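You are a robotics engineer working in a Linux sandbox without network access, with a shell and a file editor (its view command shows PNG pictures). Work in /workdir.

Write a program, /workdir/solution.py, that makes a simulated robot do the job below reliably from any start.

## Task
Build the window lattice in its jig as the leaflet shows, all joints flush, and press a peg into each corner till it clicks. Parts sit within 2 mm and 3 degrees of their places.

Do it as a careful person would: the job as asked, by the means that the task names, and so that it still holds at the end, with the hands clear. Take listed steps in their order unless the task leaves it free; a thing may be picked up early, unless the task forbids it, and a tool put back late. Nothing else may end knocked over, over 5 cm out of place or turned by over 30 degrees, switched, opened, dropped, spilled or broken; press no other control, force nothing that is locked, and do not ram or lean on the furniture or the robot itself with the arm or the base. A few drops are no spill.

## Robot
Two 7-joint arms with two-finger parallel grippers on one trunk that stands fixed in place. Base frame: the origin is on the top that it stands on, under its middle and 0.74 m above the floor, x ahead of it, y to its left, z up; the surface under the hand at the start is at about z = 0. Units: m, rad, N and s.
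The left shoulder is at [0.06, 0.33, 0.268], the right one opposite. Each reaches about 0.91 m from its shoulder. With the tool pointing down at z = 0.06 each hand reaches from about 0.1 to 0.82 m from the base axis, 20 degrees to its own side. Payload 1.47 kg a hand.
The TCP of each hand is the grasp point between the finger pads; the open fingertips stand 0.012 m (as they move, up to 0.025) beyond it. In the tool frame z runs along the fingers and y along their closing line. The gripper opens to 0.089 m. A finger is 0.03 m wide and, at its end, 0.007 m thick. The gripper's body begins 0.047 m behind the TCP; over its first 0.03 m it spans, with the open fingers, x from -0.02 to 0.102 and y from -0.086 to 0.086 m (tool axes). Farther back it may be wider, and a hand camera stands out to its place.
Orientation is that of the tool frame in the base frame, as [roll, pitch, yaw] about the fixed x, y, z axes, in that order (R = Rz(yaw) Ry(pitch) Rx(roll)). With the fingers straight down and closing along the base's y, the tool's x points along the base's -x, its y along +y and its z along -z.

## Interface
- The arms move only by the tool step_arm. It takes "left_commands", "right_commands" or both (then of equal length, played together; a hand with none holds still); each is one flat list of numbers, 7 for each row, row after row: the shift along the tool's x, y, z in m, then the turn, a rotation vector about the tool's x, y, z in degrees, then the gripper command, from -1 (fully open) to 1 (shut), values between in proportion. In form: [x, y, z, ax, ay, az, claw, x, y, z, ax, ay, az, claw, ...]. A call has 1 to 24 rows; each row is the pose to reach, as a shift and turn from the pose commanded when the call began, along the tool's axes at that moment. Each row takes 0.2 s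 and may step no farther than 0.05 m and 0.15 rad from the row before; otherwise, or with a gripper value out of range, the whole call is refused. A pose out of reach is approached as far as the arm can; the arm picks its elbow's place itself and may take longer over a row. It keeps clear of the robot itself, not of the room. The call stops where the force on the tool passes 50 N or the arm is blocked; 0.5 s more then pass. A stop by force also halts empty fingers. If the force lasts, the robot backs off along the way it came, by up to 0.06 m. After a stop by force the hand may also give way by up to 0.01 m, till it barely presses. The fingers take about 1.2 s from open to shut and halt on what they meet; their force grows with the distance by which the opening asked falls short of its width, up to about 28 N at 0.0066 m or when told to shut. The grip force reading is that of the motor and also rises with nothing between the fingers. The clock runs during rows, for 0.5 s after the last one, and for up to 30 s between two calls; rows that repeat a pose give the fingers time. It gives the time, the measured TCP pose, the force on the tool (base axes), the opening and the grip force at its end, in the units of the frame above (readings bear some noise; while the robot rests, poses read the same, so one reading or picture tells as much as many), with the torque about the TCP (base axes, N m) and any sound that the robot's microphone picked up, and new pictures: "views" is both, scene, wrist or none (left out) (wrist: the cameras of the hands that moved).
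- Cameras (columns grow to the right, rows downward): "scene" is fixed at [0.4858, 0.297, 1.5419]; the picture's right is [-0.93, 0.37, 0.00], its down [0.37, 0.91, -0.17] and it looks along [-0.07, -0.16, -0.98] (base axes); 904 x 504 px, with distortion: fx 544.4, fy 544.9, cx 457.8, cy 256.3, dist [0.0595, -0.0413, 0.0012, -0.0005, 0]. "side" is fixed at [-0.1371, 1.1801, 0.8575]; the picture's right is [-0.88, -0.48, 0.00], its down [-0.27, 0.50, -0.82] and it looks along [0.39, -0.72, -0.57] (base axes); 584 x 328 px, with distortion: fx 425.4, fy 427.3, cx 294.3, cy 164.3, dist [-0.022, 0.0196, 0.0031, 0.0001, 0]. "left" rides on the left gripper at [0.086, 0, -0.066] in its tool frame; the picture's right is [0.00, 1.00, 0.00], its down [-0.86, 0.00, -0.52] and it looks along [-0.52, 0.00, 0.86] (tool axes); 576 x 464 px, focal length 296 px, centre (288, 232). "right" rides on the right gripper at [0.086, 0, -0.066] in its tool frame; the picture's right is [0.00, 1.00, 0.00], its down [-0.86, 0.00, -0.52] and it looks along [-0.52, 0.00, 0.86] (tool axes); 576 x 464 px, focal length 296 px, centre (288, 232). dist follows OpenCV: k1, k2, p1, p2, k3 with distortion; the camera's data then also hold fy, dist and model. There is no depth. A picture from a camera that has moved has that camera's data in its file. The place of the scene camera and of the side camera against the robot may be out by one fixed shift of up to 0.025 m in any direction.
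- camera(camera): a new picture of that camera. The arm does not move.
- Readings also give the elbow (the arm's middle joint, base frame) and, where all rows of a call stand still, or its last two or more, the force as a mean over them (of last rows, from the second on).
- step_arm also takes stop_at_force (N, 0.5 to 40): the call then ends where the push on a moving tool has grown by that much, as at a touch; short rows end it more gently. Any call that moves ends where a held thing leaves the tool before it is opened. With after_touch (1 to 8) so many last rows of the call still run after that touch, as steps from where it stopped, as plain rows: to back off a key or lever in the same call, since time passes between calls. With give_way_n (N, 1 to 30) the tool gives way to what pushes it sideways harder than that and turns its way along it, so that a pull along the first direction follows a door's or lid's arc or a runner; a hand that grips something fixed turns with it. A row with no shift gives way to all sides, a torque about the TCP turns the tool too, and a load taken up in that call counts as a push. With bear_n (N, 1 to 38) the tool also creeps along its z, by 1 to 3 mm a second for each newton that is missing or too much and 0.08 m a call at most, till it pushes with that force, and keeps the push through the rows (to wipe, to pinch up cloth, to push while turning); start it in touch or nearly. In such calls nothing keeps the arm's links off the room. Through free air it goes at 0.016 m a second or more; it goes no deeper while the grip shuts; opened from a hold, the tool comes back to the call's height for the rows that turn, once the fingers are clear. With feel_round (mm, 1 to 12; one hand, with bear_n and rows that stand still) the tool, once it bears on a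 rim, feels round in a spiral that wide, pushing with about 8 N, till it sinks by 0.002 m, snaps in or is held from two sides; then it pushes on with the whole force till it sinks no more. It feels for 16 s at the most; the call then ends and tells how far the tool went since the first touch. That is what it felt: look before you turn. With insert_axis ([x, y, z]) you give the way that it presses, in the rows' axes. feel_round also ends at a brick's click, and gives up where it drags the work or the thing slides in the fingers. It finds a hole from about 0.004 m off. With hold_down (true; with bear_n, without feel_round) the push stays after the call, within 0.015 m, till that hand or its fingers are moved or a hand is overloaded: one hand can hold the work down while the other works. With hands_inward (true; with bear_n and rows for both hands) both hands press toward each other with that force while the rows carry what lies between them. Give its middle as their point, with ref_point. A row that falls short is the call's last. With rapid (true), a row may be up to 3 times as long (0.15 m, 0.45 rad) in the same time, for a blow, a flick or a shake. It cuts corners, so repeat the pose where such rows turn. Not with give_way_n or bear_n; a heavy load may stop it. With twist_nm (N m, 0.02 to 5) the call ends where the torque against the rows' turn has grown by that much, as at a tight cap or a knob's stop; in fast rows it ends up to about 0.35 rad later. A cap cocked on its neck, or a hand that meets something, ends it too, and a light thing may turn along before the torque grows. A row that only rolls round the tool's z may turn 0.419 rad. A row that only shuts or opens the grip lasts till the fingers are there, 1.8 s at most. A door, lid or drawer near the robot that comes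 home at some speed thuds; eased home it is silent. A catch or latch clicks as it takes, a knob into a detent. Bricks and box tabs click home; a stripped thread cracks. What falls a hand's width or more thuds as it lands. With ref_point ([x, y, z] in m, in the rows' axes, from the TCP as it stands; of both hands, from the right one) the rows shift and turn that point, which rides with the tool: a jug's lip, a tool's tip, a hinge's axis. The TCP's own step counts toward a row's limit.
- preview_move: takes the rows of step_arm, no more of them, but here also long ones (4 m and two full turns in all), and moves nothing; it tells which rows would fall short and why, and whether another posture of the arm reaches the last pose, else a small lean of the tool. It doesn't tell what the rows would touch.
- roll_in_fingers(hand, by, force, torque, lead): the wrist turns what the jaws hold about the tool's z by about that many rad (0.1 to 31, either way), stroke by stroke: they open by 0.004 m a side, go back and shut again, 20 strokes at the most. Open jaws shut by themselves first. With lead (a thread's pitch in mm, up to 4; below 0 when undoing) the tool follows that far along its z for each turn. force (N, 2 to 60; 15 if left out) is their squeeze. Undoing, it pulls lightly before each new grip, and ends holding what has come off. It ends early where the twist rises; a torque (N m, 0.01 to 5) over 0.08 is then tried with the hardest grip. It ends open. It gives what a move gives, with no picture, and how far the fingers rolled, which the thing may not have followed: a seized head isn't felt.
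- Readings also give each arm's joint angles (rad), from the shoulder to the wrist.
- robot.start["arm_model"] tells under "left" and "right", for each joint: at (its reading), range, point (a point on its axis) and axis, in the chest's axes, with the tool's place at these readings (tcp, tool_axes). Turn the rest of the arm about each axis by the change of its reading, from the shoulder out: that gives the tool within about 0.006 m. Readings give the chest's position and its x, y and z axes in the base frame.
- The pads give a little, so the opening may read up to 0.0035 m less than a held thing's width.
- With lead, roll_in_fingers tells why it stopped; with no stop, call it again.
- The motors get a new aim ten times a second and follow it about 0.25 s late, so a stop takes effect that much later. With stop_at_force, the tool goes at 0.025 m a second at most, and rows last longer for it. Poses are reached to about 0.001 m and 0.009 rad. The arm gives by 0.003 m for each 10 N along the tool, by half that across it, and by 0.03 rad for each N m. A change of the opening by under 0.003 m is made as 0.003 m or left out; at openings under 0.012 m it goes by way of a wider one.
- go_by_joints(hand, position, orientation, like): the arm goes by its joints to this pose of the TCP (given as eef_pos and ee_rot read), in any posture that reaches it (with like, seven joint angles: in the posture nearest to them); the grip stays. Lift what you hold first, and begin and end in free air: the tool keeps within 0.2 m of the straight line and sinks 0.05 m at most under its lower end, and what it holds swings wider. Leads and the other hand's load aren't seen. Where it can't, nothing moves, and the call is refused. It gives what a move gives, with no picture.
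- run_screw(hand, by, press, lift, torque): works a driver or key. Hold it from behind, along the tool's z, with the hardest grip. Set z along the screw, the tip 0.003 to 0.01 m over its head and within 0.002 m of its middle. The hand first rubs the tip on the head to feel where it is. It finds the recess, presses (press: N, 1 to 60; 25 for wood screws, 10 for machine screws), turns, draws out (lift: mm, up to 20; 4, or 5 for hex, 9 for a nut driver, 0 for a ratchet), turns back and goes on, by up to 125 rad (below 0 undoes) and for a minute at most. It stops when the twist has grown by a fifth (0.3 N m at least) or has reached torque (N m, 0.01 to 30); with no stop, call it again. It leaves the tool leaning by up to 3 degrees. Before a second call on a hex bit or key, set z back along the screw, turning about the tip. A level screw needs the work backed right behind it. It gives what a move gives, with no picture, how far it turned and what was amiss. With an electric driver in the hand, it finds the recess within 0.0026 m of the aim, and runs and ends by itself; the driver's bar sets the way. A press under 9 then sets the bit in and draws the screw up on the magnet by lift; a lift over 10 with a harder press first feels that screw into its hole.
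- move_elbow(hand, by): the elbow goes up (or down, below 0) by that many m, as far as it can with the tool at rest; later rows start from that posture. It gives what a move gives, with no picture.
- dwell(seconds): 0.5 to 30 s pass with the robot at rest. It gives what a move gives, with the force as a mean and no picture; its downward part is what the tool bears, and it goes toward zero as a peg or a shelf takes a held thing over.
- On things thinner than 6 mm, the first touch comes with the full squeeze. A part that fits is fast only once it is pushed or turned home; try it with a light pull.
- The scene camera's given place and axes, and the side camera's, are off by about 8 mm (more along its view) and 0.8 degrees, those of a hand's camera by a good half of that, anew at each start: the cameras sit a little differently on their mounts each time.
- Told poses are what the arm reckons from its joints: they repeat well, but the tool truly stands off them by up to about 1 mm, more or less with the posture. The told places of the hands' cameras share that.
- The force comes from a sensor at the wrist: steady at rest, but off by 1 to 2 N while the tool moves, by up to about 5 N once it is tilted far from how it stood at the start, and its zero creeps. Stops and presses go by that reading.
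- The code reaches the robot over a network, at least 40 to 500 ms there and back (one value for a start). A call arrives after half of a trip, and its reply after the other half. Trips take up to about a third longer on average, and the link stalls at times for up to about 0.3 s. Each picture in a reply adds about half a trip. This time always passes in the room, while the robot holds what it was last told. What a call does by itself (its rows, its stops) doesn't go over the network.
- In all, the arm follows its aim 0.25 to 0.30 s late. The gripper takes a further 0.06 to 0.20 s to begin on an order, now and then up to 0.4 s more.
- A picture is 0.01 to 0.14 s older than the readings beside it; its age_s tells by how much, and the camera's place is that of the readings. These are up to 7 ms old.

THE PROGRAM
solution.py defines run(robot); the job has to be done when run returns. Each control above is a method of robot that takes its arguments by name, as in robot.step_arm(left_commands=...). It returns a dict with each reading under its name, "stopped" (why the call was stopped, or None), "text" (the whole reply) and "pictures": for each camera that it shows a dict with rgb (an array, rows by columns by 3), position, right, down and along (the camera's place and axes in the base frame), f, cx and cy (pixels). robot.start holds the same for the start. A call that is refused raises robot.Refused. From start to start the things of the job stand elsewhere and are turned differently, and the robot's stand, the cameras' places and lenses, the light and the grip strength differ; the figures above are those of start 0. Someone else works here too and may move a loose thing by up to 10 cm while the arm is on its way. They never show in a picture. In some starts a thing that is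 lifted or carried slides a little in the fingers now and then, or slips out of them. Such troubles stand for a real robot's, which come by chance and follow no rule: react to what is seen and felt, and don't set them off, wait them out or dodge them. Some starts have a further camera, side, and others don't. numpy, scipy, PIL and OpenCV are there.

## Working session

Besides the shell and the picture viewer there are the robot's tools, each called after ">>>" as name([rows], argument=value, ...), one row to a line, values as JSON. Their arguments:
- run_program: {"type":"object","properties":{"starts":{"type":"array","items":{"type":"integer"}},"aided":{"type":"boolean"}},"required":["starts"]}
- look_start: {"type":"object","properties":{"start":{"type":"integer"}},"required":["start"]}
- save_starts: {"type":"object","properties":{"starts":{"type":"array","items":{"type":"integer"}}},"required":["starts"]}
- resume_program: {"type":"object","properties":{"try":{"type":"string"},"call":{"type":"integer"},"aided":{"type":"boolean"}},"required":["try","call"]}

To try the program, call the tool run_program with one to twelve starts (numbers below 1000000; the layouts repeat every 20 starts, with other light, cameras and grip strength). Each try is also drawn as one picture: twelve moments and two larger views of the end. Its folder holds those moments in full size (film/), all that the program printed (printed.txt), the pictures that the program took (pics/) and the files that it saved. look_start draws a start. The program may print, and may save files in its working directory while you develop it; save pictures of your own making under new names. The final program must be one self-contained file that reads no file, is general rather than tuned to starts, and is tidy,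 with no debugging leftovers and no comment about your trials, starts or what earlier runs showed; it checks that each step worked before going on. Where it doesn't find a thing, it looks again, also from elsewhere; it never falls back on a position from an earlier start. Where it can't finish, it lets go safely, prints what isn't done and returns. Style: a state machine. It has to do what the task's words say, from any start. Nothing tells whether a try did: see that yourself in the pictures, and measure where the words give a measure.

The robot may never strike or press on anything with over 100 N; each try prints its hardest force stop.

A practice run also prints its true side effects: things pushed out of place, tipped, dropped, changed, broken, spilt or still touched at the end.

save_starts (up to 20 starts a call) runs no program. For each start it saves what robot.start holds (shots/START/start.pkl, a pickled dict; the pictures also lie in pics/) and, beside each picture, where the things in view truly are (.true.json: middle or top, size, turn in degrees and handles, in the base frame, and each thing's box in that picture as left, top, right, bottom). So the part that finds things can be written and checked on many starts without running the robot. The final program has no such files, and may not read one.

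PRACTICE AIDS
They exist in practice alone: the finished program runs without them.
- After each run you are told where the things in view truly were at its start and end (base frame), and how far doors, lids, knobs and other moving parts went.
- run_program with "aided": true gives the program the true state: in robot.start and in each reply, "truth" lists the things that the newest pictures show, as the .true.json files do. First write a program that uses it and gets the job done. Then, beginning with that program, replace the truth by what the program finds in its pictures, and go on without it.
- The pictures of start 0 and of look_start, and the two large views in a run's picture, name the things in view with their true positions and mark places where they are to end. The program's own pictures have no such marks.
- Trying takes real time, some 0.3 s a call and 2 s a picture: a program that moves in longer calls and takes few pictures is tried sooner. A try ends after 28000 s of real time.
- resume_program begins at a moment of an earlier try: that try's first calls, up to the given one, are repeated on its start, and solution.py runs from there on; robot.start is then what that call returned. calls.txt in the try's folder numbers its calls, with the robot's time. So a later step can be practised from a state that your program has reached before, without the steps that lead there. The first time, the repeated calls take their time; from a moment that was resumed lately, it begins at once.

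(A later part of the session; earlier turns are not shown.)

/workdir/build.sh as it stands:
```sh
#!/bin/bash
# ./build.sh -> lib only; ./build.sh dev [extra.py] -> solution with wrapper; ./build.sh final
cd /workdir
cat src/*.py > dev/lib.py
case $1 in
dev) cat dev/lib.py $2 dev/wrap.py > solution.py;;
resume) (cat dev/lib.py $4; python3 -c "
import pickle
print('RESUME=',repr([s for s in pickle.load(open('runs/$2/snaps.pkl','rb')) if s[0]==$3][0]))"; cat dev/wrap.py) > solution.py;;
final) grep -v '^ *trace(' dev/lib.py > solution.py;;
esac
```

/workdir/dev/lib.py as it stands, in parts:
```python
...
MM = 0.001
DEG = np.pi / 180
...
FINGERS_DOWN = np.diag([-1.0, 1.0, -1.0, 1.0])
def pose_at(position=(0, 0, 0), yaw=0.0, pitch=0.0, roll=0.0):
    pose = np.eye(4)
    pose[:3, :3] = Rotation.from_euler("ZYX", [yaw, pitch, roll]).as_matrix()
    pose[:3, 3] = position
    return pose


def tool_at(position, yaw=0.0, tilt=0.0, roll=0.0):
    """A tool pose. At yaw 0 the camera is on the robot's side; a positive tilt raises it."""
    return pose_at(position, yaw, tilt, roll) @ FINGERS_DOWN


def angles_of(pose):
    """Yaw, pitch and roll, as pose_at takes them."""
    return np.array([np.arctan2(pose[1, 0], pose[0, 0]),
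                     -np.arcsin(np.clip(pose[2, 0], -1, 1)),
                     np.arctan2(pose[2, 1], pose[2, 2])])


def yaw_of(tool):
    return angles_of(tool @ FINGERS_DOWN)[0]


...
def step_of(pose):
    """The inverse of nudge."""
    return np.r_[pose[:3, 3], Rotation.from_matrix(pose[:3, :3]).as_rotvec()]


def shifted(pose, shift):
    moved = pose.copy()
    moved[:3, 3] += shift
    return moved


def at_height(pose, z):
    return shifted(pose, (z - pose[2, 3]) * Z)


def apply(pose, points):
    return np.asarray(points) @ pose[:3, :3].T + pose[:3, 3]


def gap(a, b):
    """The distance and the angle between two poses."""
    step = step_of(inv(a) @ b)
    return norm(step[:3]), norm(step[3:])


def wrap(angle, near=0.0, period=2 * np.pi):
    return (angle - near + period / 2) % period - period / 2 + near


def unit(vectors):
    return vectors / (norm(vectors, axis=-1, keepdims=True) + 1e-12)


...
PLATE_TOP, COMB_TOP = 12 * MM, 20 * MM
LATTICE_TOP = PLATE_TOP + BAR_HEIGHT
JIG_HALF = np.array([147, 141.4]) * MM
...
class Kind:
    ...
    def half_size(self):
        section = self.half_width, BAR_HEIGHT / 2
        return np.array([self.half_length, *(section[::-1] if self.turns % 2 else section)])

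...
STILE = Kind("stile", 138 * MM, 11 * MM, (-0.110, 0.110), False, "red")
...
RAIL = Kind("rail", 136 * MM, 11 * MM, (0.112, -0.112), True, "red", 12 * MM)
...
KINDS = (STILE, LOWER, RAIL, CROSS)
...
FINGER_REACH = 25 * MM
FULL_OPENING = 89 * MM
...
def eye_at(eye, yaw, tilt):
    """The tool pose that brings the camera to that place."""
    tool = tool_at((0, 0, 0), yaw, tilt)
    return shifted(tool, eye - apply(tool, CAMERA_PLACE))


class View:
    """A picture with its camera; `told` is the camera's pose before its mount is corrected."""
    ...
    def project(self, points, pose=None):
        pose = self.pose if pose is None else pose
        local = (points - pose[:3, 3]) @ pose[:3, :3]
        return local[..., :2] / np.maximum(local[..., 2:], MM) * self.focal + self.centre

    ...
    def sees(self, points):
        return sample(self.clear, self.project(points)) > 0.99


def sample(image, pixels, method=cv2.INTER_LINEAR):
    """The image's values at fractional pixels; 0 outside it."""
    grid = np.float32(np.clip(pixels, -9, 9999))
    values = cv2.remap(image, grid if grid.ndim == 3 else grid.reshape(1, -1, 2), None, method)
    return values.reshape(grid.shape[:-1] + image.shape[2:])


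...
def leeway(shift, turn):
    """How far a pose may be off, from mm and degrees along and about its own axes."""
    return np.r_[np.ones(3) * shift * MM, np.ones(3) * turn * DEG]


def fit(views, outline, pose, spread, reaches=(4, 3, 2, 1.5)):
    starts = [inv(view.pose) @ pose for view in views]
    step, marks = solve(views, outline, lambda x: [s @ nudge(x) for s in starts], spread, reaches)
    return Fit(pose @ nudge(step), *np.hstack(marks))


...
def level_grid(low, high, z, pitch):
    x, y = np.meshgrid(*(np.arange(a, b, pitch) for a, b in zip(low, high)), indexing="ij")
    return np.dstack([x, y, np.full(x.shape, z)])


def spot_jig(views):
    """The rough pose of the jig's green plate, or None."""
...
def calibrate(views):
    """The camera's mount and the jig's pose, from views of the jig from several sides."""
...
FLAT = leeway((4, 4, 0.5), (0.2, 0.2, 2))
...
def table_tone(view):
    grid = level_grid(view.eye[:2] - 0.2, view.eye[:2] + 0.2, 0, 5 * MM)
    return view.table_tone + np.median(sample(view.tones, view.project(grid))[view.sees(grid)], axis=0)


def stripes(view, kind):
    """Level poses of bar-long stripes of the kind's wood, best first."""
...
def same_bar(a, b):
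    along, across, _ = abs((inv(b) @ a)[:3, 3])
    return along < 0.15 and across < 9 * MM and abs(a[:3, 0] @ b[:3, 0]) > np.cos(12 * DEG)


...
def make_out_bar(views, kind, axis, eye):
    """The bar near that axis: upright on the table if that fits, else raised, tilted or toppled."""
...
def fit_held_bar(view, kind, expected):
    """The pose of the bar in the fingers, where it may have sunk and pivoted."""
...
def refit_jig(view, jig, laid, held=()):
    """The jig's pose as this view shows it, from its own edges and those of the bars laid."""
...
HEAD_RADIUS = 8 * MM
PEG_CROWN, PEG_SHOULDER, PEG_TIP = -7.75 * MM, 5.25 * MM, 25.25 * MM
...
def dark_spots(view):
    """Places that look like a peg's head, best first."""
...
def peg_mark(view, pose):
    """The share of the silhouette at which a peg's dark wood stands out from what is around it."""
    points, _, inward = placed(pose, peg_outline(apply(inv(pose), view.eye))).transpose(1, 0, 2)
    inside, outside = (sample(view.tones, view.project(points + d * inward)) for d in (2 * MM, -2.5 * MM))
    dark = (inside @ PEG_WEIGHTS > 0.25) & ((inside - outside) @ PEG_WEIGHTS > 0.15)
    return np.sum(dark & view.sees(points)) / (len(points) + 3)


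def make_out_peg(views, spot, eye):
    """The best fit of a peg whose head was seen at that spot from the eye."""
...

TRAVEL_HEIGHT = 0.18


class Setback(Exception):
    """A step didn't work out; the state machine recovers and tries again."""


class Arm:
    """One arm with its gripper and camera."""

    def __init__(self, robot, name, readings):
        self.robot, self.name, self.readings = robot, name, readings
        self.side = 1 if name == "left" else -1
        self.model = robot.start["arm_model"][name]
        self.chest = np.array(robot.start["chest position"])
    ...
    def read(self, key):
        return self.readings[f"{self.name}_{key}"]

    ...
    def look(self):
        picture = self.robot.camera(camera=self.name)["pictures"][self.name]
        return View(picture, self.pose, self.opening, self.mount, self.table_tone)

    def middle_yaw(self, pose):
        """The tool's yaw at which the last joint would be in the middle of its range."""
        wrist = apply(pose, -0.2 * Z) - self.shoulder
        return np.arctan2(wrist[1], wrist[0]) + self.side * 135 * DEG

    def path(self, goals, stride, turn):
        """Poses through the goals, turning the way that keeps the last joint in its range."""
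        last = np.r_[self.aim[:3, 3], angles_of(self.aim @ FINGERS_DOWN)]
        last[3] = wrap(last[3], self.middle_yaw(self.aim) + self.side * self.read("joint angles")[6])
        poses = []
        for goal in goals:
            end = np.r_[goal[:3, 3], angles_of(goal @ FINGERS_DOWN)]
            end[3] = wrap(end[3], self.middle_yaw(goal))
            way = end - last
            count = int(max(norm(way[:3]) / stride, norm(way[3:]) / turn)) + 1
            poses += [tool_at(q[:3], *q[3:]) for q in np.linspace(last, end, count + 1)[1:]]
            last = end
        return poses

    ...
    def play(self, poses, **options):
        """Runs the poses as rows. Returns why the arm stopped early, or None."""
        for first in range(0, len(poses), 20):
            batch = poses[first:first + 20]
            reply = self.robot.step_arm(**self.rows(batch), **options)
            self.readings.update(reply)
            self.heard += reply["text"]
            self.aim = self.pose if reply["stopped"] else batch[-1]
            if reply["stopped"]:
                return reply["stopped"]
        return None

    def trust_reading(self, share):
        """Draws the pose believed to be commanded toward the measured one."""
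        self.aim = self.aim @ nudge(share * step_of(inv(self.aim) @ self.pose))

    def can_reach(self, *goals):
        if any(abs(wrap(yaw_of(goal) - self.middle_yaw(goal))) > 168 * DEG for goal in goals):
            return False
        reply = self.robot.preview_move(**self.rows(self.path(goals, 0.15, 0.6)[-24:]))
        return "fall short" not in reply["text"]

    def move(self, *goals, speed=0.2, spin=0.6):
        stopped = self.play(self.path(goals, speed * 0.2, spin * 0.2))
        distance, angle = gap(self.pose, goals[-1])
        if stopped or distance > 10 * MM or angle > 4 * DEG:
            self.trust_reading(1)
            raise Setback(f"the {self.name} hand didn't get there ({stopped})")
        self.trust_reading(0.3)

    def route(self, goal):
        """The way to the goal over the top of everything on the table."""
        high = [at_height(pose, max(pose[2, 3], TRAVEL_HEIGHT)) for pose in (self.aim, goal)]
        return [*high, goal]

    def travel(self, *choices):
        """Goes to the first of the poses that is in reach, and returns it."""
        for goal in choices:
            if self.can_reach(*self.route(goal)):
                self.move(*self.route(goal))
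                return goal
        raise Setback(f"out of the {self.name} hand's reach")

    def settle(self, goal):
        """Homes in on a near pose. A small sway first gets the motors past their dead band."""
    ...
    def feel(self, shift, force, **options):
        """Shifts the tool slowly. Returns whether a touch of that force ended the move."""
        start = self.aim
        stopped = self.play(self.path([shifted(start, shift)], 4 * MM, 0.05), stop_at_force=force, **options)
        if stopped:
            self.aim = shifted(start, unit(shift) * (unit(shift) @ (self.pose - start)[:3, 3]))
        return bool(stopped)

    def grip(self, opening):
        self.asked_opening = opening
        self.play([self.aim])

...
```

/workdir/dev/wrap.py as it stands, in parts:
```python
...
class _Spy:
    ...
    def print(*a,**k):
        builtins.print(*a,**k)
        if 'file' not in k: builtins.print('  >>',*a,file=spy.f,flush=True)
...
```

```bash
cd /workdir; python3 - <<'E'
p='src/e_arm.py'; s=open(p).read()
s=s.replace('''            self.aim = self.pose if reply["stopped"] else batch[-1]
            if reply["stopped"]:
                return reply["stopped"]
''','''            self.aim = batch[-1]
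            if reply["stopped"]:
                self.aim = self.pose
                return reply["stopped"]
            if "out of reach" in reply["text"]:
                self.aim = self.pose
                raise Setback(f"the {self.name} hand fell short")
''')
s=s.replace('''        if any(abs(wrap(yaw_of(goal) - self.middle_yaw(goal))) > 168 * DEG for goal in goals):
            return False
''','''        if any(self.twist(goal) > 165 * DEG or not self.has_room(goal) for goal in goals[-2:]):
            return False
''')
s=s.replace('''    def path(self''','''    def twist(self, pose):
        """How far the last joint would be from the middle of its range."""
        return abs(wrap(yaw_of(pose) - self.middle_yaw(pose)))

    def has_room(self, pose):
        return self.jig is None or in_the_open(apply(pose, HAND), self.jig).all()

    def path(self''')
s=s.replace('''TRAVEL_HEIGHT = 0.18

''','''TRAVEL_HEIGHT = 0.18
# The corners of the camera, the gripper's body and the wrist, in the tool's frame.
HAND = np.array([*product([0.105], (-0.03, 0.03), (-0.045, -0.11)),
                 *product((-0.02, 0.02), (-0.07, 0.07), [-0.04]),
                 *product((-0.045, 0.045), (-0.045, 0.045), (-0.11, -0.2, -0.3))])


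def in_the_open(points, jig):
    """Which points keep clear of the leaflet, which leans back behind the jig, and of the wall."""
    x, y, z = apply(inv(jig), points).T
    at_leaflet = (x > 0.16 + 0.4 * z) & (abs(y) < 0.25) & (z < 0.28)
    return ~at_leaflet & (x < 0.35)

''')
s=s.replace('''    def grip(self''','''    def rise(self, height):
        """Withdraws the fingers along their length, then goes up to at least that height."""
        clear = self.aim @ pose_at(-0.03 * Z)
        if self.aim[2, 3] < height:
            self.move(clear, at_height(clear, max(clear[2, 3], height)), speed=0.1)

    def raise_elbow(self):
        self.readings.update(self.robot.move_elbow(hand=self.name, by=0.3))
        self.trust_reading(0.5)

    def grip(self''')
open(p,'w').write(s)
E
cat > src/f_grips.py <<'E'
# ---------------------------------------------------------------------------- grips

PEG_TILT = 57 * DEG


def bar_grips(arm, bar):
    """Tool poses that grip the bar where the fingers will fit into the lattice, best first."""
    kind, (yaw, pitch, roll) = bar.kind, angles_of(bar.pose)
    outward = bar.pose[1, 3] - arm.jig[1, 3]
    # Far from the jig the hand leans inward, away from whatever stands next to the workplace.
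    lean = 12 * DEG * np.sign(outward) * (abs(outward) > 0.41)
    depth = min(kind.grip_depth, 2 * kind.half_size[2] - 3 * MM) - 0.012 * abs(lean)
    for places in ((-0.027, 0.027), (-0.08, 0.08)) if kind.upper else ((0,), (-0.044, 0.044), (-0.086, 0.086)):
        frames = [pose_at(bar.pose[:3, 3], yaw, pitch, roll + lean * np.cos(yaw)) @ pose_at(yaw=turn)
                  for turn in (0, np.pi)]
        frames.sort(key=lambda frame: arm.twist(frame @ FINGERS_DOWN))
        for frame, along in product(frames, places):
            yield frame @ tool_at((along, 0, kind.half_size[2] - depth + FINGER_REACH)), frame


def clutter(views, points):
    """How unlike the bare table these points of it look, from 0 to 1."""
    tones = [np.where(view.sees(points)[:, None], sample(view.tones, view.project(points)), 1) for view in views]
    return np.clip(norm(np.array(tones) * (3, 8, 8), axis=2) - 0.6, 0, 1).mean()


def peg_grips(arm, peg, views):
    """Tool poses and openings that take a peg off the table, across its head or end to end."""
    yaw, pitch, _ = angles_of(peg)
    foot = pose_at((*peg[:2, 3], 0), yaw)
    ways = [((along, 0, 0), turn, 2 * HEAD_RADIUS, abs(along) * 8)
            for along, turn in product((0, 0.008, -0.008), (0, np.pi))]
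    if abs(pitch) < 1:
        ways += [(((PEG_CROWN + PEG_TIP) / 2, aside, 0), turn, PEG_TIP - PEG_CROWN, 0.15 + abs(aside) * 8)
                 for aside, turn in product((0, 0.009, -0.009), (np.pi / 2, -np.pi / 2))]
    grips = []
    for (place, turn, width, cost), tilt in product(ways, (0, 30 * DEG, PEG_TILT)):
        frame = foot @ pose_at(place, turn)
        under_fingers = [(x, s * (width / 2 + y), 0) for x in np.linspace(-0.015, 0.015, 11)
                         for y in np.linspace(0.005, 0.012, 4) for s in (1, -1)]
        tool = frame @ low_grip(tilt)
        cost += clutter(views, apply(frame, under_fingers)) + 0.3 * tilt + 0.01 * arm.twist(tool)
        if not tilt or not any(place):
            grips.append((cost, tool, width))
    return [grip[1:] for grip in sorted(grips, key=lambda grip: grip[0])]


def low_grip(tilt):
    """The tool pose that has its pads round a head at the origin, just clear of the table."""
    if not tilt:
        return tool_at((FINGER_REACH + 1.5 * MM) * Z)
    tool = tool_at((0, 0, 0), tilt=tilt)
    corner = np.array([3.5 * MM * np.cos(tilt), 0, 1.2 * MM])
    return shifted(tool, corner - apply(tool, (-0.015, 0, FINGER_REACH)))


E
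cat > src/g_job.py <<'E'
# ---------------------------------------------------------------- the state machine

CARRY_HEIGHT = 0.062
SETBACKS_PER_PART = 3


class State(Enum):
    FIND_JIG = auto()
    CHOOSE = auto()
    FIND_BAR = auto()
    PICK_BAR = auto()
    CARRY_BAR = auto()
    SEAT_BAR = auto()
    PRESS_BAR = auto()
    FIND_PEG = auto()
    LAY_OUT_PEG = auto()
    PICK_PEG = auto()
    CARRY_PEG = auto()
    SET_PEG = auto()
    PRESS_PEG = auto()
    RECOVER = auto()
    FINISH = auto()


class Job:
    """Each state has a method of its name, which returns the next state."""

    def __init__(self, robot):
        self.robot = robot
        readings = dict(robot.start)
        self.left, self.right = (Arm(robot, name, readings) for name in ("left", "right"))
        self.arm = self.left
        self.centre = None
        self.bars_to_lay = [(kind, offset) for kind in KINDS for offset in kind.seats]
        self.laid = []
        self.corners_to_peg = list(product(STILE.seats, RAIL.seats))
        self.part = None
        self.views = []
        self.held = None
        self.goal = None
        self.bench = None
        self.laid_out = False
        self.setbacks = 0

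    def run(self, state=State.FIND_JIG):
        while state is not None:
            trace("STATE", state.name)
            try:
                state = getattr(self, state.name.lower())()
            except (Setback, self.robot.Refused) as setback:
                print(f"{state.name}: {setback}")
                self.setbacks += 1
                state = {State.RECOVER: State.FINISH, State.FINISH: None}.get(state, State.RECOVER)

    @property
    def kind(self):
        return self.bars_to_lay[0][0]

    @property
    def corner(self):
        y, x = self.corners_to_peg[0]
        return np.array([x, y, LATTICE_TOP])

    def lookout(self, aside=0.33):
        """A high pose from which the arm's camera looks down, that far to its side of the jig."""
        side = self.arm.side
        return eye_at((0.35, self.centre[1] + side * aside, 0.45), side * 90 * DEG, 22 * DEG)

    def survey(self, aside):
        self.arm.asked_opening = FULL_OPENING
        self.arm.travel(self.lookout(aside))
        self.arm.raise_elbow()
        return self.arm.look()

    def use(self, arm):
        if arm is not self.arm:
            self.arm.travel(self.lookout())
            self.arm = arm

    def look_closely(self, target, height, yaws):
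        """Two views of the target from that height, apart along the first yaw that is in reach."""
        arm = self.arm
        arm.asked_opening = FULL_OPENING
        toward_room = unit((np.r_[self.centre[0] + 0.03, target[1:]] - target))
        for retreat, yaw in product((0, 0.04, 0.08), yaws):
            above = pose_at(target * (1, 1, 0) + retreat * toward_room, yaw)
            first, second = (eye_at(apply(above, (height * out, 0, height)), yaw, tilt * DEG)
                             for out, tilt in ((0.18, 33), (-0.22, 15)))
            if arm.can_reach(*arm.route(first), second):
                arm.move(*arm.route(first))
                self.views = [arm.look()]
                arm.move(second)
                self.views.append(arm.look())
                return True
        return False

    def find_jig(self):
        rough = spot_jig([View(picture) for picture in self.robot.start["pictures"].values()])
        self.centre = rough[:3, 3]
        for arm in (self.right, self.left):
            self.use(arm)
            arm.table_tone = table_tone(self.survey(0.33))
            views = []
            for yaw, tilt, aside in ((0, 20, 0.05), (90, 20, 0), (180, 15, 0.09), (180, 15, -0.09)):
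                yaw, tilt = arm.side * yaw * DEG, tilt * DEG
                arm.travel(eye_at(apply(pose_at(self.centre, yaw), (-0.05, arm.side * aside, 0.3)), yaw, tilt))
                views.append(arm.look())
            result = calibrate(views)
            if result is None:
                raise Setback("the jig wasn't made out")
            arm.mount, arm.jig = result
            self.centre = arm.jig[:3, 3]
            trace("jig", arm.jig[:3, 3] / MM, angles_of(arm.jig) / DEG, "mount", step_of(arm.mount) / MM)
            arm.asked_opening = 0
            arm.move(arm.jig @ tool_at((0, 0, PLATE_TOP + FINGER_REACH + 0.01), np.pi))
            if not arm.feel(-0.02 * Z, 4):
                raise Setback("the jig's plate wasn't felt")
            error = arm.pose[2, 3] - PLATE_TOP - FINGER_REACH
            trace("height error", error / MM)
            arm.height_error += error
            arm.aim = shifted(arm.aim, -error * Z)
        return State.CHOOSE

    def choose(self):
        if self.bars_to_lay:
            self.use(self.right if self.kind.upper else self.left)
            return State.FIND_BAR
        if self.corners_to_peg:
            self.use(self.left)
            return State.FIND_PEG
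        return State.FINISH

    # bars

    def is_built_in(self, pose):
        """Whether a bar seen at that pose is one that was laid, or one of the jig's combs."""
        pose = inv(self.arm.jig) @ pose
        fixed = [kind.seat(offset) for kind, offset in self.laid] + [RAIL.seat(s * 0.138) for s in (1, -1)]
        return any(same_bar(pose, other) for other in fixed) and pose[2, 3] < LATTICE_TOP

    def find_bar(self):
        arm, kind = self.arm, self.kind
        lookouts = (0.08, 0.33, 0.48) if self.setbacks else (0.33, 0.48, 0.08)
        for least, aside in product((0.7, 0.4), lookouts):
            view = self.survey(aside)
            bars = [make_out_bar([view], kind, stripe, view.eye) for stripe in stripes(view, kind)
                    if in_the_open(apply(stripe, [-0.06 * X, 0.06 * X]), arm.jig).all()]
            trace("survey", *(f"{bar.pose[:3, 3] / MM} {bar.mark:.2f}/{bar.kind.turns}" for bar in bars))
            bars = [bar for bar in bars if bar.mark > least and not self.is_built_in(bar.pose)]
            for bar in sorted(bars, key=lambda bar: abs(bar.pose[1, 3] - self.centre[1])):
                yaw = wrap(angles_of(bar.pose)[0] + 90 * DEG, arm.side * 90 * DEG, np.pi)
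                if self.look_closely(bar.pose[:3, 3], 0.275, (yaw, yaw + np.pi)):
                    self.part = make_out_bar(self.views, kind, bar.pose, view.eye)
                    trace("fine", self.part.pose[:3, 3] / MM, angles_of(self.part.pose) / DEG, self.part.mark, self.part.kind.turns)
                    if self.part.mark > 0.6 and not self.is_built_in(self.part.pose):
                        return State.PICK_BAR
        raise Setback(f"no {kind.name} was found")

    def pick_bar(self):
        arm, kind = self.arm, self.part.kind
        width = 2 * kind.half_size[1]
        for grip, bar in bar_grips(arm, self.part):
            above, near = (grip @ pose_at(-distance * Z) for distance in (0.09, 0.025))
            if arm.can_reach(*arm.route(above), grip):
                break
        else:
            raise Setback(f"the {kind.name} is out of reach")
        arm.asked_opening = width + 9 * MM + 0.015 * gap(bar, self.part.pose)[0]
        arm.move(*arm.route(above))
        if arm.feel(0.065 * grip[:3, 2], 4):
            raise Setback(f"something is in the way above the {kind.name}")
        check = fit([arm.look()], kind.outline, self.part.pose, FLAT / 3, (6, 4, 3, 2))
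        trace("check", step_of(inv(self.part.pose) @ check.pose) / MM, check.support)
        if check.support < 0.5:
            raise Setback(f"the {kind.name} is no longer where it was")
        arm.settle(near)
        if arm.feel(0.025 * grip[:3, 2], 4):
            if gap(arm.pose, grip)[0] > kind.grip_depth - 8 * MM:
                raise Setback(f"the fingers met something beside the {kind.name}")
            arm.move(arm.aim @ pose_at(-1.5 * MM * Z))
        arm.grip(0)
        self.held = inv(arm.pose) @ bar
        self.check_grip(width)
        return State.CARRY_BAR

    def check_grip(self, width):
        if abs(self.arm.opening - width) > 3.5 * MM:
            raise Setback("the fingers don't hold the part")

    def carry_bar(self):
        arm, tool = self.arm, inv(self.held)
        seats = [self.kind.seat(self.bars_to_lay[0][1]) @ pose_at(yaw=turn) for turn in (0, np.pi)]
        self.goal = min(seats, key=lambda seat: gap(arm.aim, arm.jig @ seat @ tool)[1]
                        + 0.3 * arm.twist(arm.jig @ seat @ tool) ** 2)
        lifted = shifted(arm.aim @ self.held, 0.02 * Z)
        height = max(lifted[2, 3], CARRY_HEIGHT)
        seat = at_height(arm.jig @ self.goal, height)
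        yaw, aside = angles_of(lifted)[0], lifted[1, 3] - self.centre[1]
        abreast, beside = (self.centre + (0, y, height) for y in (aside, np.clip(aside, -0.28, 0.28)))
        way = [at_height(lifted, height), pose_at(abreast, *angles_of(lifted)), pose_at(beside, yaw),
               pose_at(beside, angles_of(seat)[0]), shifted(seat, (beside - seat[:3, 3]) * Y), seat]
        arm.move(*(bar @ tool for bar in way), speed=0.1, spin=0.6)
        self.check_grip(2 * self.kind.half_width)
        return State.SEAT_BAR

    def seat_bar(self):
        arm, kind = self.arm, self.kind
        view = arm.look()
        bar = fit_held_bar(view, kind, view.tool @ self.held)
        jig = refit_jig(view, arm.jig, self.laid, [(kind, bar.pose)])
        trace("held", step_of(inv(view.tool @ self.held) @ bar.pose) / MM, bar.support, "jig", step_of(inv(arm.jig @ self.goal) @ jig.pose @ self.goal) / MM, jig.support)
        self.held = inv(view.tool) @ bar.pose
        seated = (jig.pose if jig.support > 0.6 else arm.jig) @ self.goal @ inv(self.held)
        rise = (LATTICE_TOP if kind.upper else COMB_TOP) - PLATE_TOP + 5 * MM
        arm.move(at_height(seated, arm.aim[2, 3]), shifted(seated, rise * Z), speed=0.05)
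        arm.settle(shifted(seated, rise * Z))
        arm.feel(-(rise + 3 * MM) * Z, 8)
        trace("proud", step_of(inv(seated) @ arm.pose) / MM)
        if arm.pose[2, 3] - seated[2, 3] > 5.5 * MM:
            arm.play([arm.aim] * 2, bear_n=10, feel_round=6)
            trace("felt", step_of(inv(seated) @ arm.pose) / MM)
        self.let_go()
        return State.PRESS_BAR

    def let_go(self):
        self.arm.grip(self.arm.opening + 7 * MM)
        self.arm.trust_reading(1)
        self.held = None

    def press_bar(self):
        arm = self.arm
        flush = LATTICE_TOP + FINGER_REACH
        arm.rise(flush + 0.02)
        arm.asked_opening = 0
        for along in (0.082, -0.082):
            above = at_height(arm.jig @ self.goal @ tool_at(along * X), flush + 0.025)
            arm.move(at_height(arm.aim, above[2, 3]), above)
            arm.feel(-0.035 * Z, 15)
            if MM < arm.pose[2, 3] - flush < 9 * MM:
                arm.feel(-0.025 * Z, 38)
            trace("pressed", (arm.pose[2, 3] - flush) / MM)
            if not -2 * MM < arm.pose[2, 3] - flush < MM:
                raise Setback(f"the {self.kind.name} isn't flush")
        self.laid.append(self.bars_to_lay.pop(0))
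        self.setbacks = 0
        return State.CHOOSE

    # pegs

    def examine_peg(self, spot, eye):
        """Looks closely at a spot. Returns whether a peg is there."""
        if not self.look_closely(spot, 0.19, np.array([90, 45, 135, 10, 180, 270]) * DEG):
            return False
        self.part = make_out_peg(self.views, spot, eye)
        trace("peg", self.part.pose[:3, 3] / MM, angles_of(self.part.pose) / DEG, self.part.mark)
        return self.part.mark > 0.7

    def choose_bench(self, view):
        """A bare place beside the jig with room for the slanted hand; the peg's tip faces the jig."""
        places = [pose_at(self.centre + (x, y, HEAD_RADIUS), -90 * DEG)
                  for x in (0.03, 0, 0.06, -0.03, 0.09, -0.06) for y in (0.23, 0.2, 0.26)]
        floor = level_grid((-0.13, -0.05), (0.04, 0.05), -HEAD_RADIUS, 4 * MM).reshape(-1, 3)
        self.bench = min(places, key=lambda place: round(clutter([view], apply(place, floor)), 2))

    def find_peg(self):
        if self.laid_out:
            self.laid_out = False
            if self.examine_peg(self.bench[:3, 3], self.bench[:3, 3] + Z):
                return State.PICK_PEG if gap(self.part.pose, self.bench)[1] < 30 * DEG else State.LAY_OUT_PEG
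        for least, aside in product((0.82, 0.6), (0.33, 0.48)):
            view = self.survey(aside)
            self.choose_bench(view)
            pegs = [make_out_peg([view], spot, view.eye) for spot in dark_spots(view)
                    if spot[0] > 0 and in_the_open(spot, self.arm.jig)
                    and abs(spot - self.centre)[:2].max() > JIG_HALF[1]]
            pegs.sort(key=lambda peg: -peg.mark)
            trace("survey", *(f"{peg.pose[:3, 3] / MM} {peg.mark:.2f}" for peg in pegs[:6]))
            for peg in pegs[:5]:
                if peg.mark > least and self.examine_peg(peg.pose[:3, 3], view.eye):
                    return State.PICK_PEG if self.part.pose[2, 0] < -0.9 else State.LAY_OUT_PEG
        raise Setback("no peg was found")

    def take_peg(self, grip, width):
        """Closes the fingers on the peg, if it is still there. Returns False if it is out of reach."""
        arm = self.arm
        above = shifted(grip, 0.045 * Z)
        if not arm.can_reach(*arm.route(above), grip):
            return False
        arm.asked_opening = width + 8 * MM
        arm.move(*arm.route(above))
        view = arm.look()
        check = fit([view], peg_outline, self.part.pose, leeway(1, (0.1, 0.5, 2)), (6, 4, 3, 2))
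        trace("check", step_of(inv(self.part.pose) @ check.pose) / MM, check.support, peg_mark(view, check.pose))
        if peg_mark(view, check.pose) < 0.4:
            raise Setback("the peg is no longer where it was")
        arm.settle(above)
        if arm.feel(-0.045 * Z, 4):
            if arm.pose[2, 3] - grip[2, 3] > 3 * MM:
                raise Setback("the fingers met something beside the peg")
            arm.move(shifted(arm.aim, 1.2 * MM * Z))
        arm.grip(0)
        self.held = inv(arm.pose) @ self.part.pose
        self.held[1, 3] *= width > 2 * HEAD_RADIUS
        self.check_grip(width)
        return True

    def lay_out_peg(self):
        arm = self.arm
        if not any(self.take_peg(*grip) for grip in peg_grips(arm, self.part.pose, self.views)):
            raise Setback("the peg is out of reach")
        turn = angles_of(self.bench)[0] - angles_of(self.part.pose)[0]
        down = shifted(pose_at(yaw=turn) @ shifted(arm.aim, -self.part.pose[:3, 3]), self.bench[:3, 3])
        arm.move(shifted(arm.aim, 0.05 * Z), shifted(down, 0.05 * Z), shifted(down, 0.012 * Z), speed=0.12)
        arm.feel(-0.016 * Z, 3)
        self.let_go()
        self.laid_out = True
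        return State.FIND_PEG

    def pick_peg(self):
        peg = self.part.pose
        if peg[2, 0] < -0.9:
            grips = [tool_at(peg[:3, 3] + (FINGER_REACH - 4 * MM) * Z, yaw * DEG) for yaw in (90, 180, 135, 45)]
        else:
            grips = [pose_at((*peg[:2, 3], 0), angles_of(peg)[0] + np.pi) @ low_grip(PEG_TILT)]
        if not any(self.take_peg(grip, 2 * HEAD_RADIUS) for grip in grips):
            raise Setback("the peg is out of reach")
        return State.CARRY_PEG

    def peg_upright(self, tip, yaw):
        """The tool pose that holds the peg tip down, with its tip at that place."""
        axis = self.held[:3, 0]
        tool = tool_at((0, 0, 0), yaw, -np.arctan2(axis[0], axis[2]))
        return shifted(tool, tip - apply(tool @ self.held, PEG_TIP * X))

    def carry_peg(self):
        arm = self.arm
        hole = apply(arm.jig, self.corner)
        lifted = shifted(arm.aim, 0.06 * Z)
        for yaw in (90, 45, 20) if self.corner[0] > 0 else (135, 90, 180):
            over = self.peg_upright(hole + 0.02 * Z, yaw * DEG)
            upright = at_height(self.peg_upright(self.part.pose[:3, 3], yaw * DEG), over[2, 3])
            if arm.can_reach(lifted, upright, over, shifted(over, -0.03 * Z)):
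                arm.move(lifted, upright, over, speed=0.12)
                self.check_grip(2 * HEAD_RADIUS)
                return State.SET_PEG
        raise Setback("the corner is out of reach")

    def set_peg(self):
        arm = self.arm
        view = arm.look()
        peg = fit([view], peg_outline, view.tool @ self.held, leeway((2, 0.5, 0.3), (0.1, 0.5, 0.5)), (8, 5, 3, 2))
        jig = refit_jig(view, arm.jig, self.laid)
        trace("held", step_of(inv(view.tool @ self.held) @ peg.pose) / MM, peg.support, "jig", (apply(jig.pose, self.corner) - apply(arm.jig, self.corner)) / MM, jig.support)
        self.held = inv(view.tool) @ peg.pose
        entry = self.peg_upright(apply(jig.pose, self.corner), yaw_of(arm.aim))
        for offset in ((0, 0), (2, 0), (-2, 0), (0, 2), (0, -2), (4, 0), (-4, 0)):
            above = shifted(entry, apply(pose_at(yaw=yaw_of(entry)), (*offset, 4)) * MM)
            arm.move(at_height(arm.aim, above[2, 3]), above, speed=0.05)
            arm.settle(above)
            arm.feel(-0.015 * Z, 4)
            depth = entry[2, 3] - arm.pose[2, 3]
            trace("depth", offset, depth / MM)
            if depth > 6 * MM:
                self.let_go()
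                arm.look()
                return State.PRESS_PEG
        raise Setback("the peg doesn't find its hole")

    def press_peg(self):
        arm = self.arm
        home = apply(arm.jig, self.corner + (PEG_SHOULDER - PEG_CROWN + FINGER_REACH) * Z)
        above = tool_at(home + 0.025 * Z, yaw_of(arm.aim))
        arm.move(at_height(arm.aim, above[2, 3]), speed=0.08)
        arm.asked_opening, arm.heard = 0, ""
        arm.move(above)
        for force in (20, 40):
            arm.feel((home[2] - 0.016 - arm.aim[2, 3]) * Z, force)
            trace("pressed", (arm.pose[2, 3] - home[2]) / MM, "click" in arm.heard)
            if "click" in arm.heard:
                self.corners_to_peg.pop(0)
                self.setbacks = 0
                return State.CHOOSE
        raise Setback("the peg didn't click")

    def recover(self):
        arm = self.arm
        arm.look()
        if self.held is not None:
            if arm.opening > 5 * MM:
                arm.feel(-0.06 * Z, 3)
            self.let_go()
        arm.rise(TRAVEL_HEIGHT)
        arm.look()
        return State.CHOOSE if self.setbacks < SETBACKS_PER_PART and self.left.jig is not None else State.FINISH

    def finish(self):
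        self.survey(0.05)
        self.arm.travel(self.lookout())
        print("left to lay:", len(self.bars_to_lay), "to peg:", len(self.corners_to_peg))


def run(robot):
    Job(robot).run()
E
sed -i 's/ + 0.015 \* gap(bar, self.part.pose)\[0\]/ + 0.015 * norm((bar - self.part.pose)[:3, 2])/' src/g_job.py
./build.sh dev; python3 -m pyflakes dev/lib.py 2>&1 | grep -v "'trace'" | head
```

```text
python3.13: No module named pyflakes
```

>>> run_program(starts=[0,4,5,9], aided=true)

```text
start 0: the program crashed; ended at 82 s after 49 calls; force stops 0; side effects: none; picture: runs/011_start0/film.png
truly, at the start (base frame, m): lattice stile middle [0.195, 0.164, 0.011], turned -179.0 degrees; lower lattice bar middle [0.348, 0.256, 0.011], turned 178.0 degrees; lower lattice bar middle [0.401, 0.301, 0.011], turned -3.0 degrees; lower lattice bar middle [0.346, 0.351, 0.011], turned -4.0 degrees; lattice stile middle [0.378, 0.212, 0.011], turned -1.0 degrees; lattice rail middle [0.337, -0.229, 0.011], turned -2.0 degrees; cross lattice bar middle [0.367, -0.334, 0.011], turned 0.0 degrees; cross lattice bar middle [0.374, -0.366, 0.011], turned 0.0 degrees; cross lattice bar middle [0.383, -0.417, 0.011], turned -4.0 degrees; cross lattice bar middle [0.477, -0.48, 0.011], turned 178.0 degrees; lattice rail middle [0.353, -0.28, 0.011], turned -3.0 degrees; corner peg middle [0.498, 0.523, 0.008], turned -51.0 degrees; corner peg middle [0.202, 0.49, 0.008], turned 28.0 degrees; corner peg middle [0.546, 0.437, 0.008], turned 32.0 degrees; corner peg middle [0.278, 0.476, 0.008], turned 70.0 degrees; leaflet middle [0.638, -0.037, 0.133], turned -88.0 degrees
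truly, at the end (base frame, m): lattice stile middle [0.195, 0.164, 0.011], turned -179.0 degrees; lower lattice bar middle [0.348, 0.256, 0.011], turned 178.0 degrees; lower lattice bar middle [0.401, 0.301, 0.011], turned -3.0 degrees; lower lattice bar middle [0.346, 0.351, 0.011], turned -4.0 degrees; lattice stile middle [0.378, 0.212, 0.011], turned -1.0 degrees; lattice rail middle [0.337, -0.229, 0.011], turned -2.0 degrees; cross lattice bar middle [0.367, -0.334, 0.011], turned 0.0 degrees; cross lattice bar middle [0.374, -0.366, 0.011], turned 0.0 degrees; cross lattice bar middle [0.383, -0.417, 0.011], turned -4.0 degrees; cross lattice bar middle [0.477, -0.48, 0.011], turned 178.0 degrees; lattice rail middle [0.353, -0.28, 0.011], turned -3.0 degrees; corner peg middle [0.498, 0.523, 0.008], turned -51.0 degrees; corner peg middle [0.202, 0.49, 0.008], turned 28.0 degrees; corner peg middle [0.546, 0.437, 0.008], turned 32.0 degrees; corner peg middle [0.278, 0.476, 0.008], turned 70.0 degrees; slat blank middle [0.334, -0.542, 0.066], turned -90.0 degrees
Traceback (most recent call last):
  File "solution.py", line 1336, in run
    else: _run(spy)
          ~~~~^^^^^
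  File "solution.py", line 1284, in run
    Job(robot).run()
    ~~~~~~~~~~~~~~^^
  File "solution.py", line 928, in run
    trace("STATE", state.name)
    ~~~~~^^^^^^^^^^^^^^^^^^^^^
  File "solution.py", line 1329, in _trace
    pk.dump((j.__dict__,{k:v for k,v in j.left.__dict__.items() if k!='readings'},{k:v for k,v in j.right.__dict__.items() if k!='readings'})); snaps.append((spy.n,a[1],b.getvalue()))
    ~~~~~~~^^^^^^^^^^^^^^^^^^^^^^^^^^^^^^^^^^^^^^^^^^^^^^^^^^^^^^^^^^^^^^^^^^^^^^^^^^^^^^^^^^^^^^^^^^^^^^^^^^^^^^^^^^^^^^^^^^^^^^^^^^^^^^^^^^^
_pickle.PicklingError: Can't pickle <class '<run_path>.Sighting'>: import of module '<run_path>' failed

start 4: the program crashed; ended at 65 s after 49 calls; force stops 0; side effects: none; picture: runs/011_start4/film.png
truly, at the start (base frame, m): lattice stile middle [0.306, 0.099, 0.011], turned -1.0 degrees; lower lattice bar middle [0.324, 0.201, 0.011], turned -3.0 degrees; lower lattice bar middle [0.289, 0.247, 0.011], turned 2.0 degrees; lower lattice bar middle [0.341, 0.288, 0.011], turned -3.0 degrees; lattice stile middle [0.286, 0.152, 0.011], turned 3.0 degrees; lattice rail middle [0.329, -0.275, 0.011], turned -2.0 degrees; cross lattice bar middle [0.316, -0.362, 0.011], turned -3.0 degrees; cross lattice bar middle [0.295, -0.4, 0.011], turned 0.0 degrees; cross lattice bar middle [0.238, -0.441, 0.011], turned -4.0 degrees; cross lattice bar middle [0.342, -0.499, 0.011], turned 8.0 degrees; lattice rail middle [0.319, -0.32, 0.011], turned 0.0 degrees; corner peg middle [0.209, 0.412, 0.008], turned -67.0 degrees; corner peg middle [0.508, 0.377, 0.008], turned 4.0 degrees; corner peg middle [0.229, 0.337, 0.023], turned 36.0 degrees; corner peg middle [0.435, 0.356, 0.008], turned -137.0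 degrees; leaflet middle [0.589, -0.094, 0.133], turned -92.0 degrees
truly, at the end (base frame, m): lattice stile middle [0.306, 0.099, 0.011], turned -1.0 degrees; lower lattice bar middle [0.324, 0.201, 0.011], turned -3.0 degrees; lower lattice bar middle [0.289, 0.247, 0.011], turned 2.0 degrees; lower lattice bar middle [0.341, 0.288, 0.011], turned -3.0 degrees; lattice stile middle [0.286, 0.152, 0.011], turned 3.0 degrees; lattice rail middle [0.329, -0.275, 0.011], turned -2.0 degrees; cross lattice bar middle [0.316, -0.362, 0.011], turned -3.0 degrees; cross lattice bar middle [0.295, -0.4, 0.011], turned 0.0 degrees; cross lattice bar middle [0.238, -0.441, 0.011], turned -4.0 degrees; cross lattice bar middle [0.342, -0.499, 0.011], turned 8.0 degrees; lattice rail middle [0.319, -0.32, 0.011], turned 0.0 degrees; corner peg middle [0.209, 0.412, 0.008], turned -67.0 degrees; corner peg middle [0.508, 0.377, 0.008], turned 4.0 degrees; corner peg middle [0.229, 0.337, 0.023], turned 36.0 degrees; corner peg middle [0.435, 0.356, 0.008], turned -137.0 degrees; peg stand middle [0.282, 0.338, 0.011], turned -88.0 degrees
Traceback (most recent call last):
  File "solution.py", line 1336, in run
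    else: _run(spy)
          ~~~~^^^^^
  File "solution.py", line 1284, in run
    Job(robot).run()
    ~~~~~~~~~~~~~~^^
  File "solution.py", line 928, in run
    trace("STATE", state.name)
    ~~~~~^^^^^^^^^^^^^^^^^^^^^
  File "solution.py", line 1329, in _trace
    pk.dump((j.__dict__,{k:v for k,v in j.left.__dict__.items() if k!='readings'},{k:v for k,v in j.right.__dict__.items() if k!='readings'})); snaps.append((spy.n,a[1],b.getvalue()))
    ~~~~~~~^^^^^^^^^^^^^^^^^^^^^^^^^^^^^^^^^^^^^^^^^^^^^^^^^^^^^^^^^^^^^^^^^^^^^^^^^^^^^^^^^^^^^^^^^^^^^^^^^^^^^^^^^^^^^^^^^^^^^^^^^^^^^^^^^^^
_pickle.PicklingError: Can't pickle <class '<run_path>.Sighting'>: import of module '<run_path>' failed

start 5: the program crashed; ended at 82 s after 49 calls; force stops 0; side effects: none; picture: runs/011_start5/film.png
truly, at the start (base frame, m): lattice stile middle [0.37, 0.261, 0.011], turned 0.0 degrees; lower lattice bar middle [0.391, 0.351, 0.011], turned -179.0 degrees; lower lattice bar middle [0.31, 0.422, 0.011], turned 1.0 degrees; lower lattice bar middle [0.398, 0.454, 0.011], turned 0.0 degrees; lattice stile middle [0.374, 0.308, 0.011], turned -3.0 degrees; lattice rail middle [0.307, -0.127, 0.011], turned -5.0 degrees; cross lattice bar middle [0.38, -0.216, 0.011], turned -2.0 degrees; cross lattice bar middle [0.412, -0.272, 0.011], turned -1.0 degrees; cross lattice bar middle [0.378, -0.318, 0.011], turned 0.0 degrees; cross lattice bar middle [0.351, -0.388, 0.011], turned 3.0 degrees; lattice rail middle [0.431, -0.178, 0.011], turned -179.0 degrees; corner peg middle [0.497, 0.569, 0.008], turned 164.0 degrees; corner peg middle [0.536, 0.415, 0.008], turned 29.0 degrees; corner peg middle [0.313, 0.22, 0.007], turned 110.0 degrees; corner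 peg middle [0.247, 0.51, 0.008], turned -30.0 degrees; peg stand middle [0.373, 0.502, 0.011], turned -90.0 degrees
truly, at the end (base frame, m): lattice stile middle [0.37, 0.261, 0.011], turned 0.0 degrees; lower lattice bar middle [0.391, 0.351, 0.011], turned -179.0 degrees; lower lattice bar middle [0.31, 0.422, 0.011], turned 1.0 degrees; lower lattice bar middle [0.398, 0.454, 0.011], turned 0.0 degrees; lattice stile middle [0.374, 0.308, 0.011], turned -3.0 degrees; lattice rail middle [0.307, -0.127, 0.011], turned -5.0 degrees; cross lattice bar middle [0.38, -0.216, 0.011], turned -2.0 degrees; cross lattice bar middle [0.412, -0.272, 0.011], turned -1.0 degrees; cross lattice bar middle [0.378, -0.318, 0.011], turned 0.0 degrees; cross lattice bar middle [0.351, -0.388, 0.011], turned 3.0 degrees; lattice rail middle [0.431, -0.178, 0.011], turned -179.0 degrees; corner peg middle [0.497, 0.569, 0.008], turned 164.0 degrees; corner peg middle [0.536, 0.415, 0.008], turned 29.0 degrees; corner peg middle [0.313, 0.22, 0.007], turned 110.0 degrees; corner peg middle [0.247, 0.51, 0.008], turned -30.0 degrees; peg stand middle [0.373, 0.502, 0.011], turned -90.0 degrees
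Traceback (most recent call last):
  File "solution.py", line 1336, in run
    else: _run(spy)
          ~~~~^^^^^
  File "solution.py", line 1284, in run
    Job(robot).run()
    ~~~~~~~~~~~~~~^^
  File "solution.py", line 928, in run
    trace("STATE", state.name)
    ~~~~~^^^^^^^^^^^^^^^^^^^^^
  File "solution.py", line 1329, in _trace
    pk.dump((j.__dict__,{k:v for k,v in j.left.__dict__.items() if k!='readings'},{k:v for k,v in j.right.__dict__.items() if k!='readings'})); snaps.append((spy.n,a[1],b.getvalue()))
    ~~~~~~~^^^^^^^^^^^^^^^^^^^^^^^^^^^^^^^^^^^^^^^^^^^^^^^^^^^^^^^^^^^^^^^^^^^^^^^^^^^^^^^^^^^^^^^^^^^^^^^^^^^^^^^^^^^^^^^^^^^^^^^^^^^^^^^^^^^
_pickle.PicklingError: Can't pickle <class '<run_path>.Sighting'>: import of module '<run_path>' failed

start 9: the program crashed; ended at 76 s after 51 calls; force stops 0; side effects: none; picture: runs/011_start9/film.png
truly, at the start (base frame, m): lattice stile middle [0.152, 0.189, 0.011], turned 2.0 degrees; lower lattice bar middle [0.322, 0.313, 0.011], turned 0.0 degrees; lower lattice bar middle [0.326, 0.357, 0.011], turned 5.0 degrees; lower lattice bar middle [0.285, 0.409, 0.011], turned 2.0 degrees; lattice stile middle [0.327, 0.265, 0.011], turned -2.0 degrees; lattice rail middle [0.206, -0.168, 0.011], turned -6.0 degrees; cross lattice bar middle [0.328, -0.281, 0.011], turned -1.0 degrees; cross lattice bar middle [0.304, -0.322, 0.011], turned 2.0 degrees; cross lattice bar middle [0.293, -0.366, 0.011], turned -3.0 degrees; cross lattice bar middle [0.32, -0.423, 0.011], turned -6.0 degrees; lattice rail middle [0.317, -0.231, 0.011], turned -1.0 degrees; corner peg middle [0.506, 0.462, 0.008], turned 21.0 degrees; corner peg middle [0.201, 0.46, 0.008], turned -167.0 degrees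; corner peg middle [0.2, 0.534, 0.008], turned -105.0 degrees; corner peg middle [0.346, 0.529, 0.008], turned 53.0 degrees; peg stand middle [0.323, 0.452, 0.011], turned -90.0 degrees
truly, at the end (base frame, m): lattice stile middle [0.152, 0.189, 0.011], turned 2.0 degrees; lower lattice bar middle [0.322, 0.313, 0.011], turned 0.0 degrees; lower lattice bar middle [0.326, 0.357, 0.011], turned 5.0 degrees; lower lattice bar middle [0.285, 0.409, 0.011], turned 2.0 degrees; lattice stile middle [0.327, 0.265, 0.011], turned -2.0 degrees; lattice rail middle [0.206, -0.168, 0.011], turned -6.0 degrees; cross lattice bar middle [0.328, -0.281, 0.011], turned -1.0 degrees; cross lattice bar middle [0.304, -0.322, 0.011], turned 2.0 degrees; cross lattice bar middle [0.293, -0.366, 0.011], turned -3.0 degrees; cross lattice bar middle [0.32, -0.423, 0.011], turned -6.0 degrees; lattice rail middle [0.317, -0.231, 0.011], turned -1.0 degrees; corner peg middle [0.506, 0.462, 0.008], turned 21.0 degrees; slat blank middle [0.332, -0.492, 0.066], turned -90.0 degrees; slat blank middle [0.38, -0.492, 0.066], turned -90.0 degrees; slat blank middle [0.284, -0.492, 0.066], turned -90.0 degrees; slat blank middle [0.236, -0.492, 0.066], turned -90.0 degrees
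Traceback (most recent call last):
  File "solution.py", line 1336, in run
    else: _run(spy)
          ~~~~^^^^^
  File "solution.py", line 1284, in run
    Job(robot).run()
    ~~~~~~~~~~~~~~^^
  File "solution.py", line 928, in run
    trace("STATE", state.name)
    ~~~~~^^^^^^^^^^^^^^^^^^^^^
  File "solution.py", line 1329, in _trace
    pk.dump((j.__dict__,{k:v for k,v in j.left.__dict__.items() if k!='readings'},{k:v for k,v in j.right.__dict__.items() if k!='readings'})); snaps.append((spy.n,a[1],b.getvalue()))
    ~~~~~~~^^^^^^^^^^^^^^^^^^^^^^^^^^^^^^^^^^^^^^^^^^^^^^^^^^^^^^^^^^^^^^^^^^^^^^^^^^^^^^^^^^^^^^^^^^^^^^^^^^^^^^^^^^^^^^^^^^^^^^^^^^^^^^^^^^^
_pickle.PicklingError: Can't pickle <class '<run_path>.Sighting'>: import of module '<run_path>' failed
```

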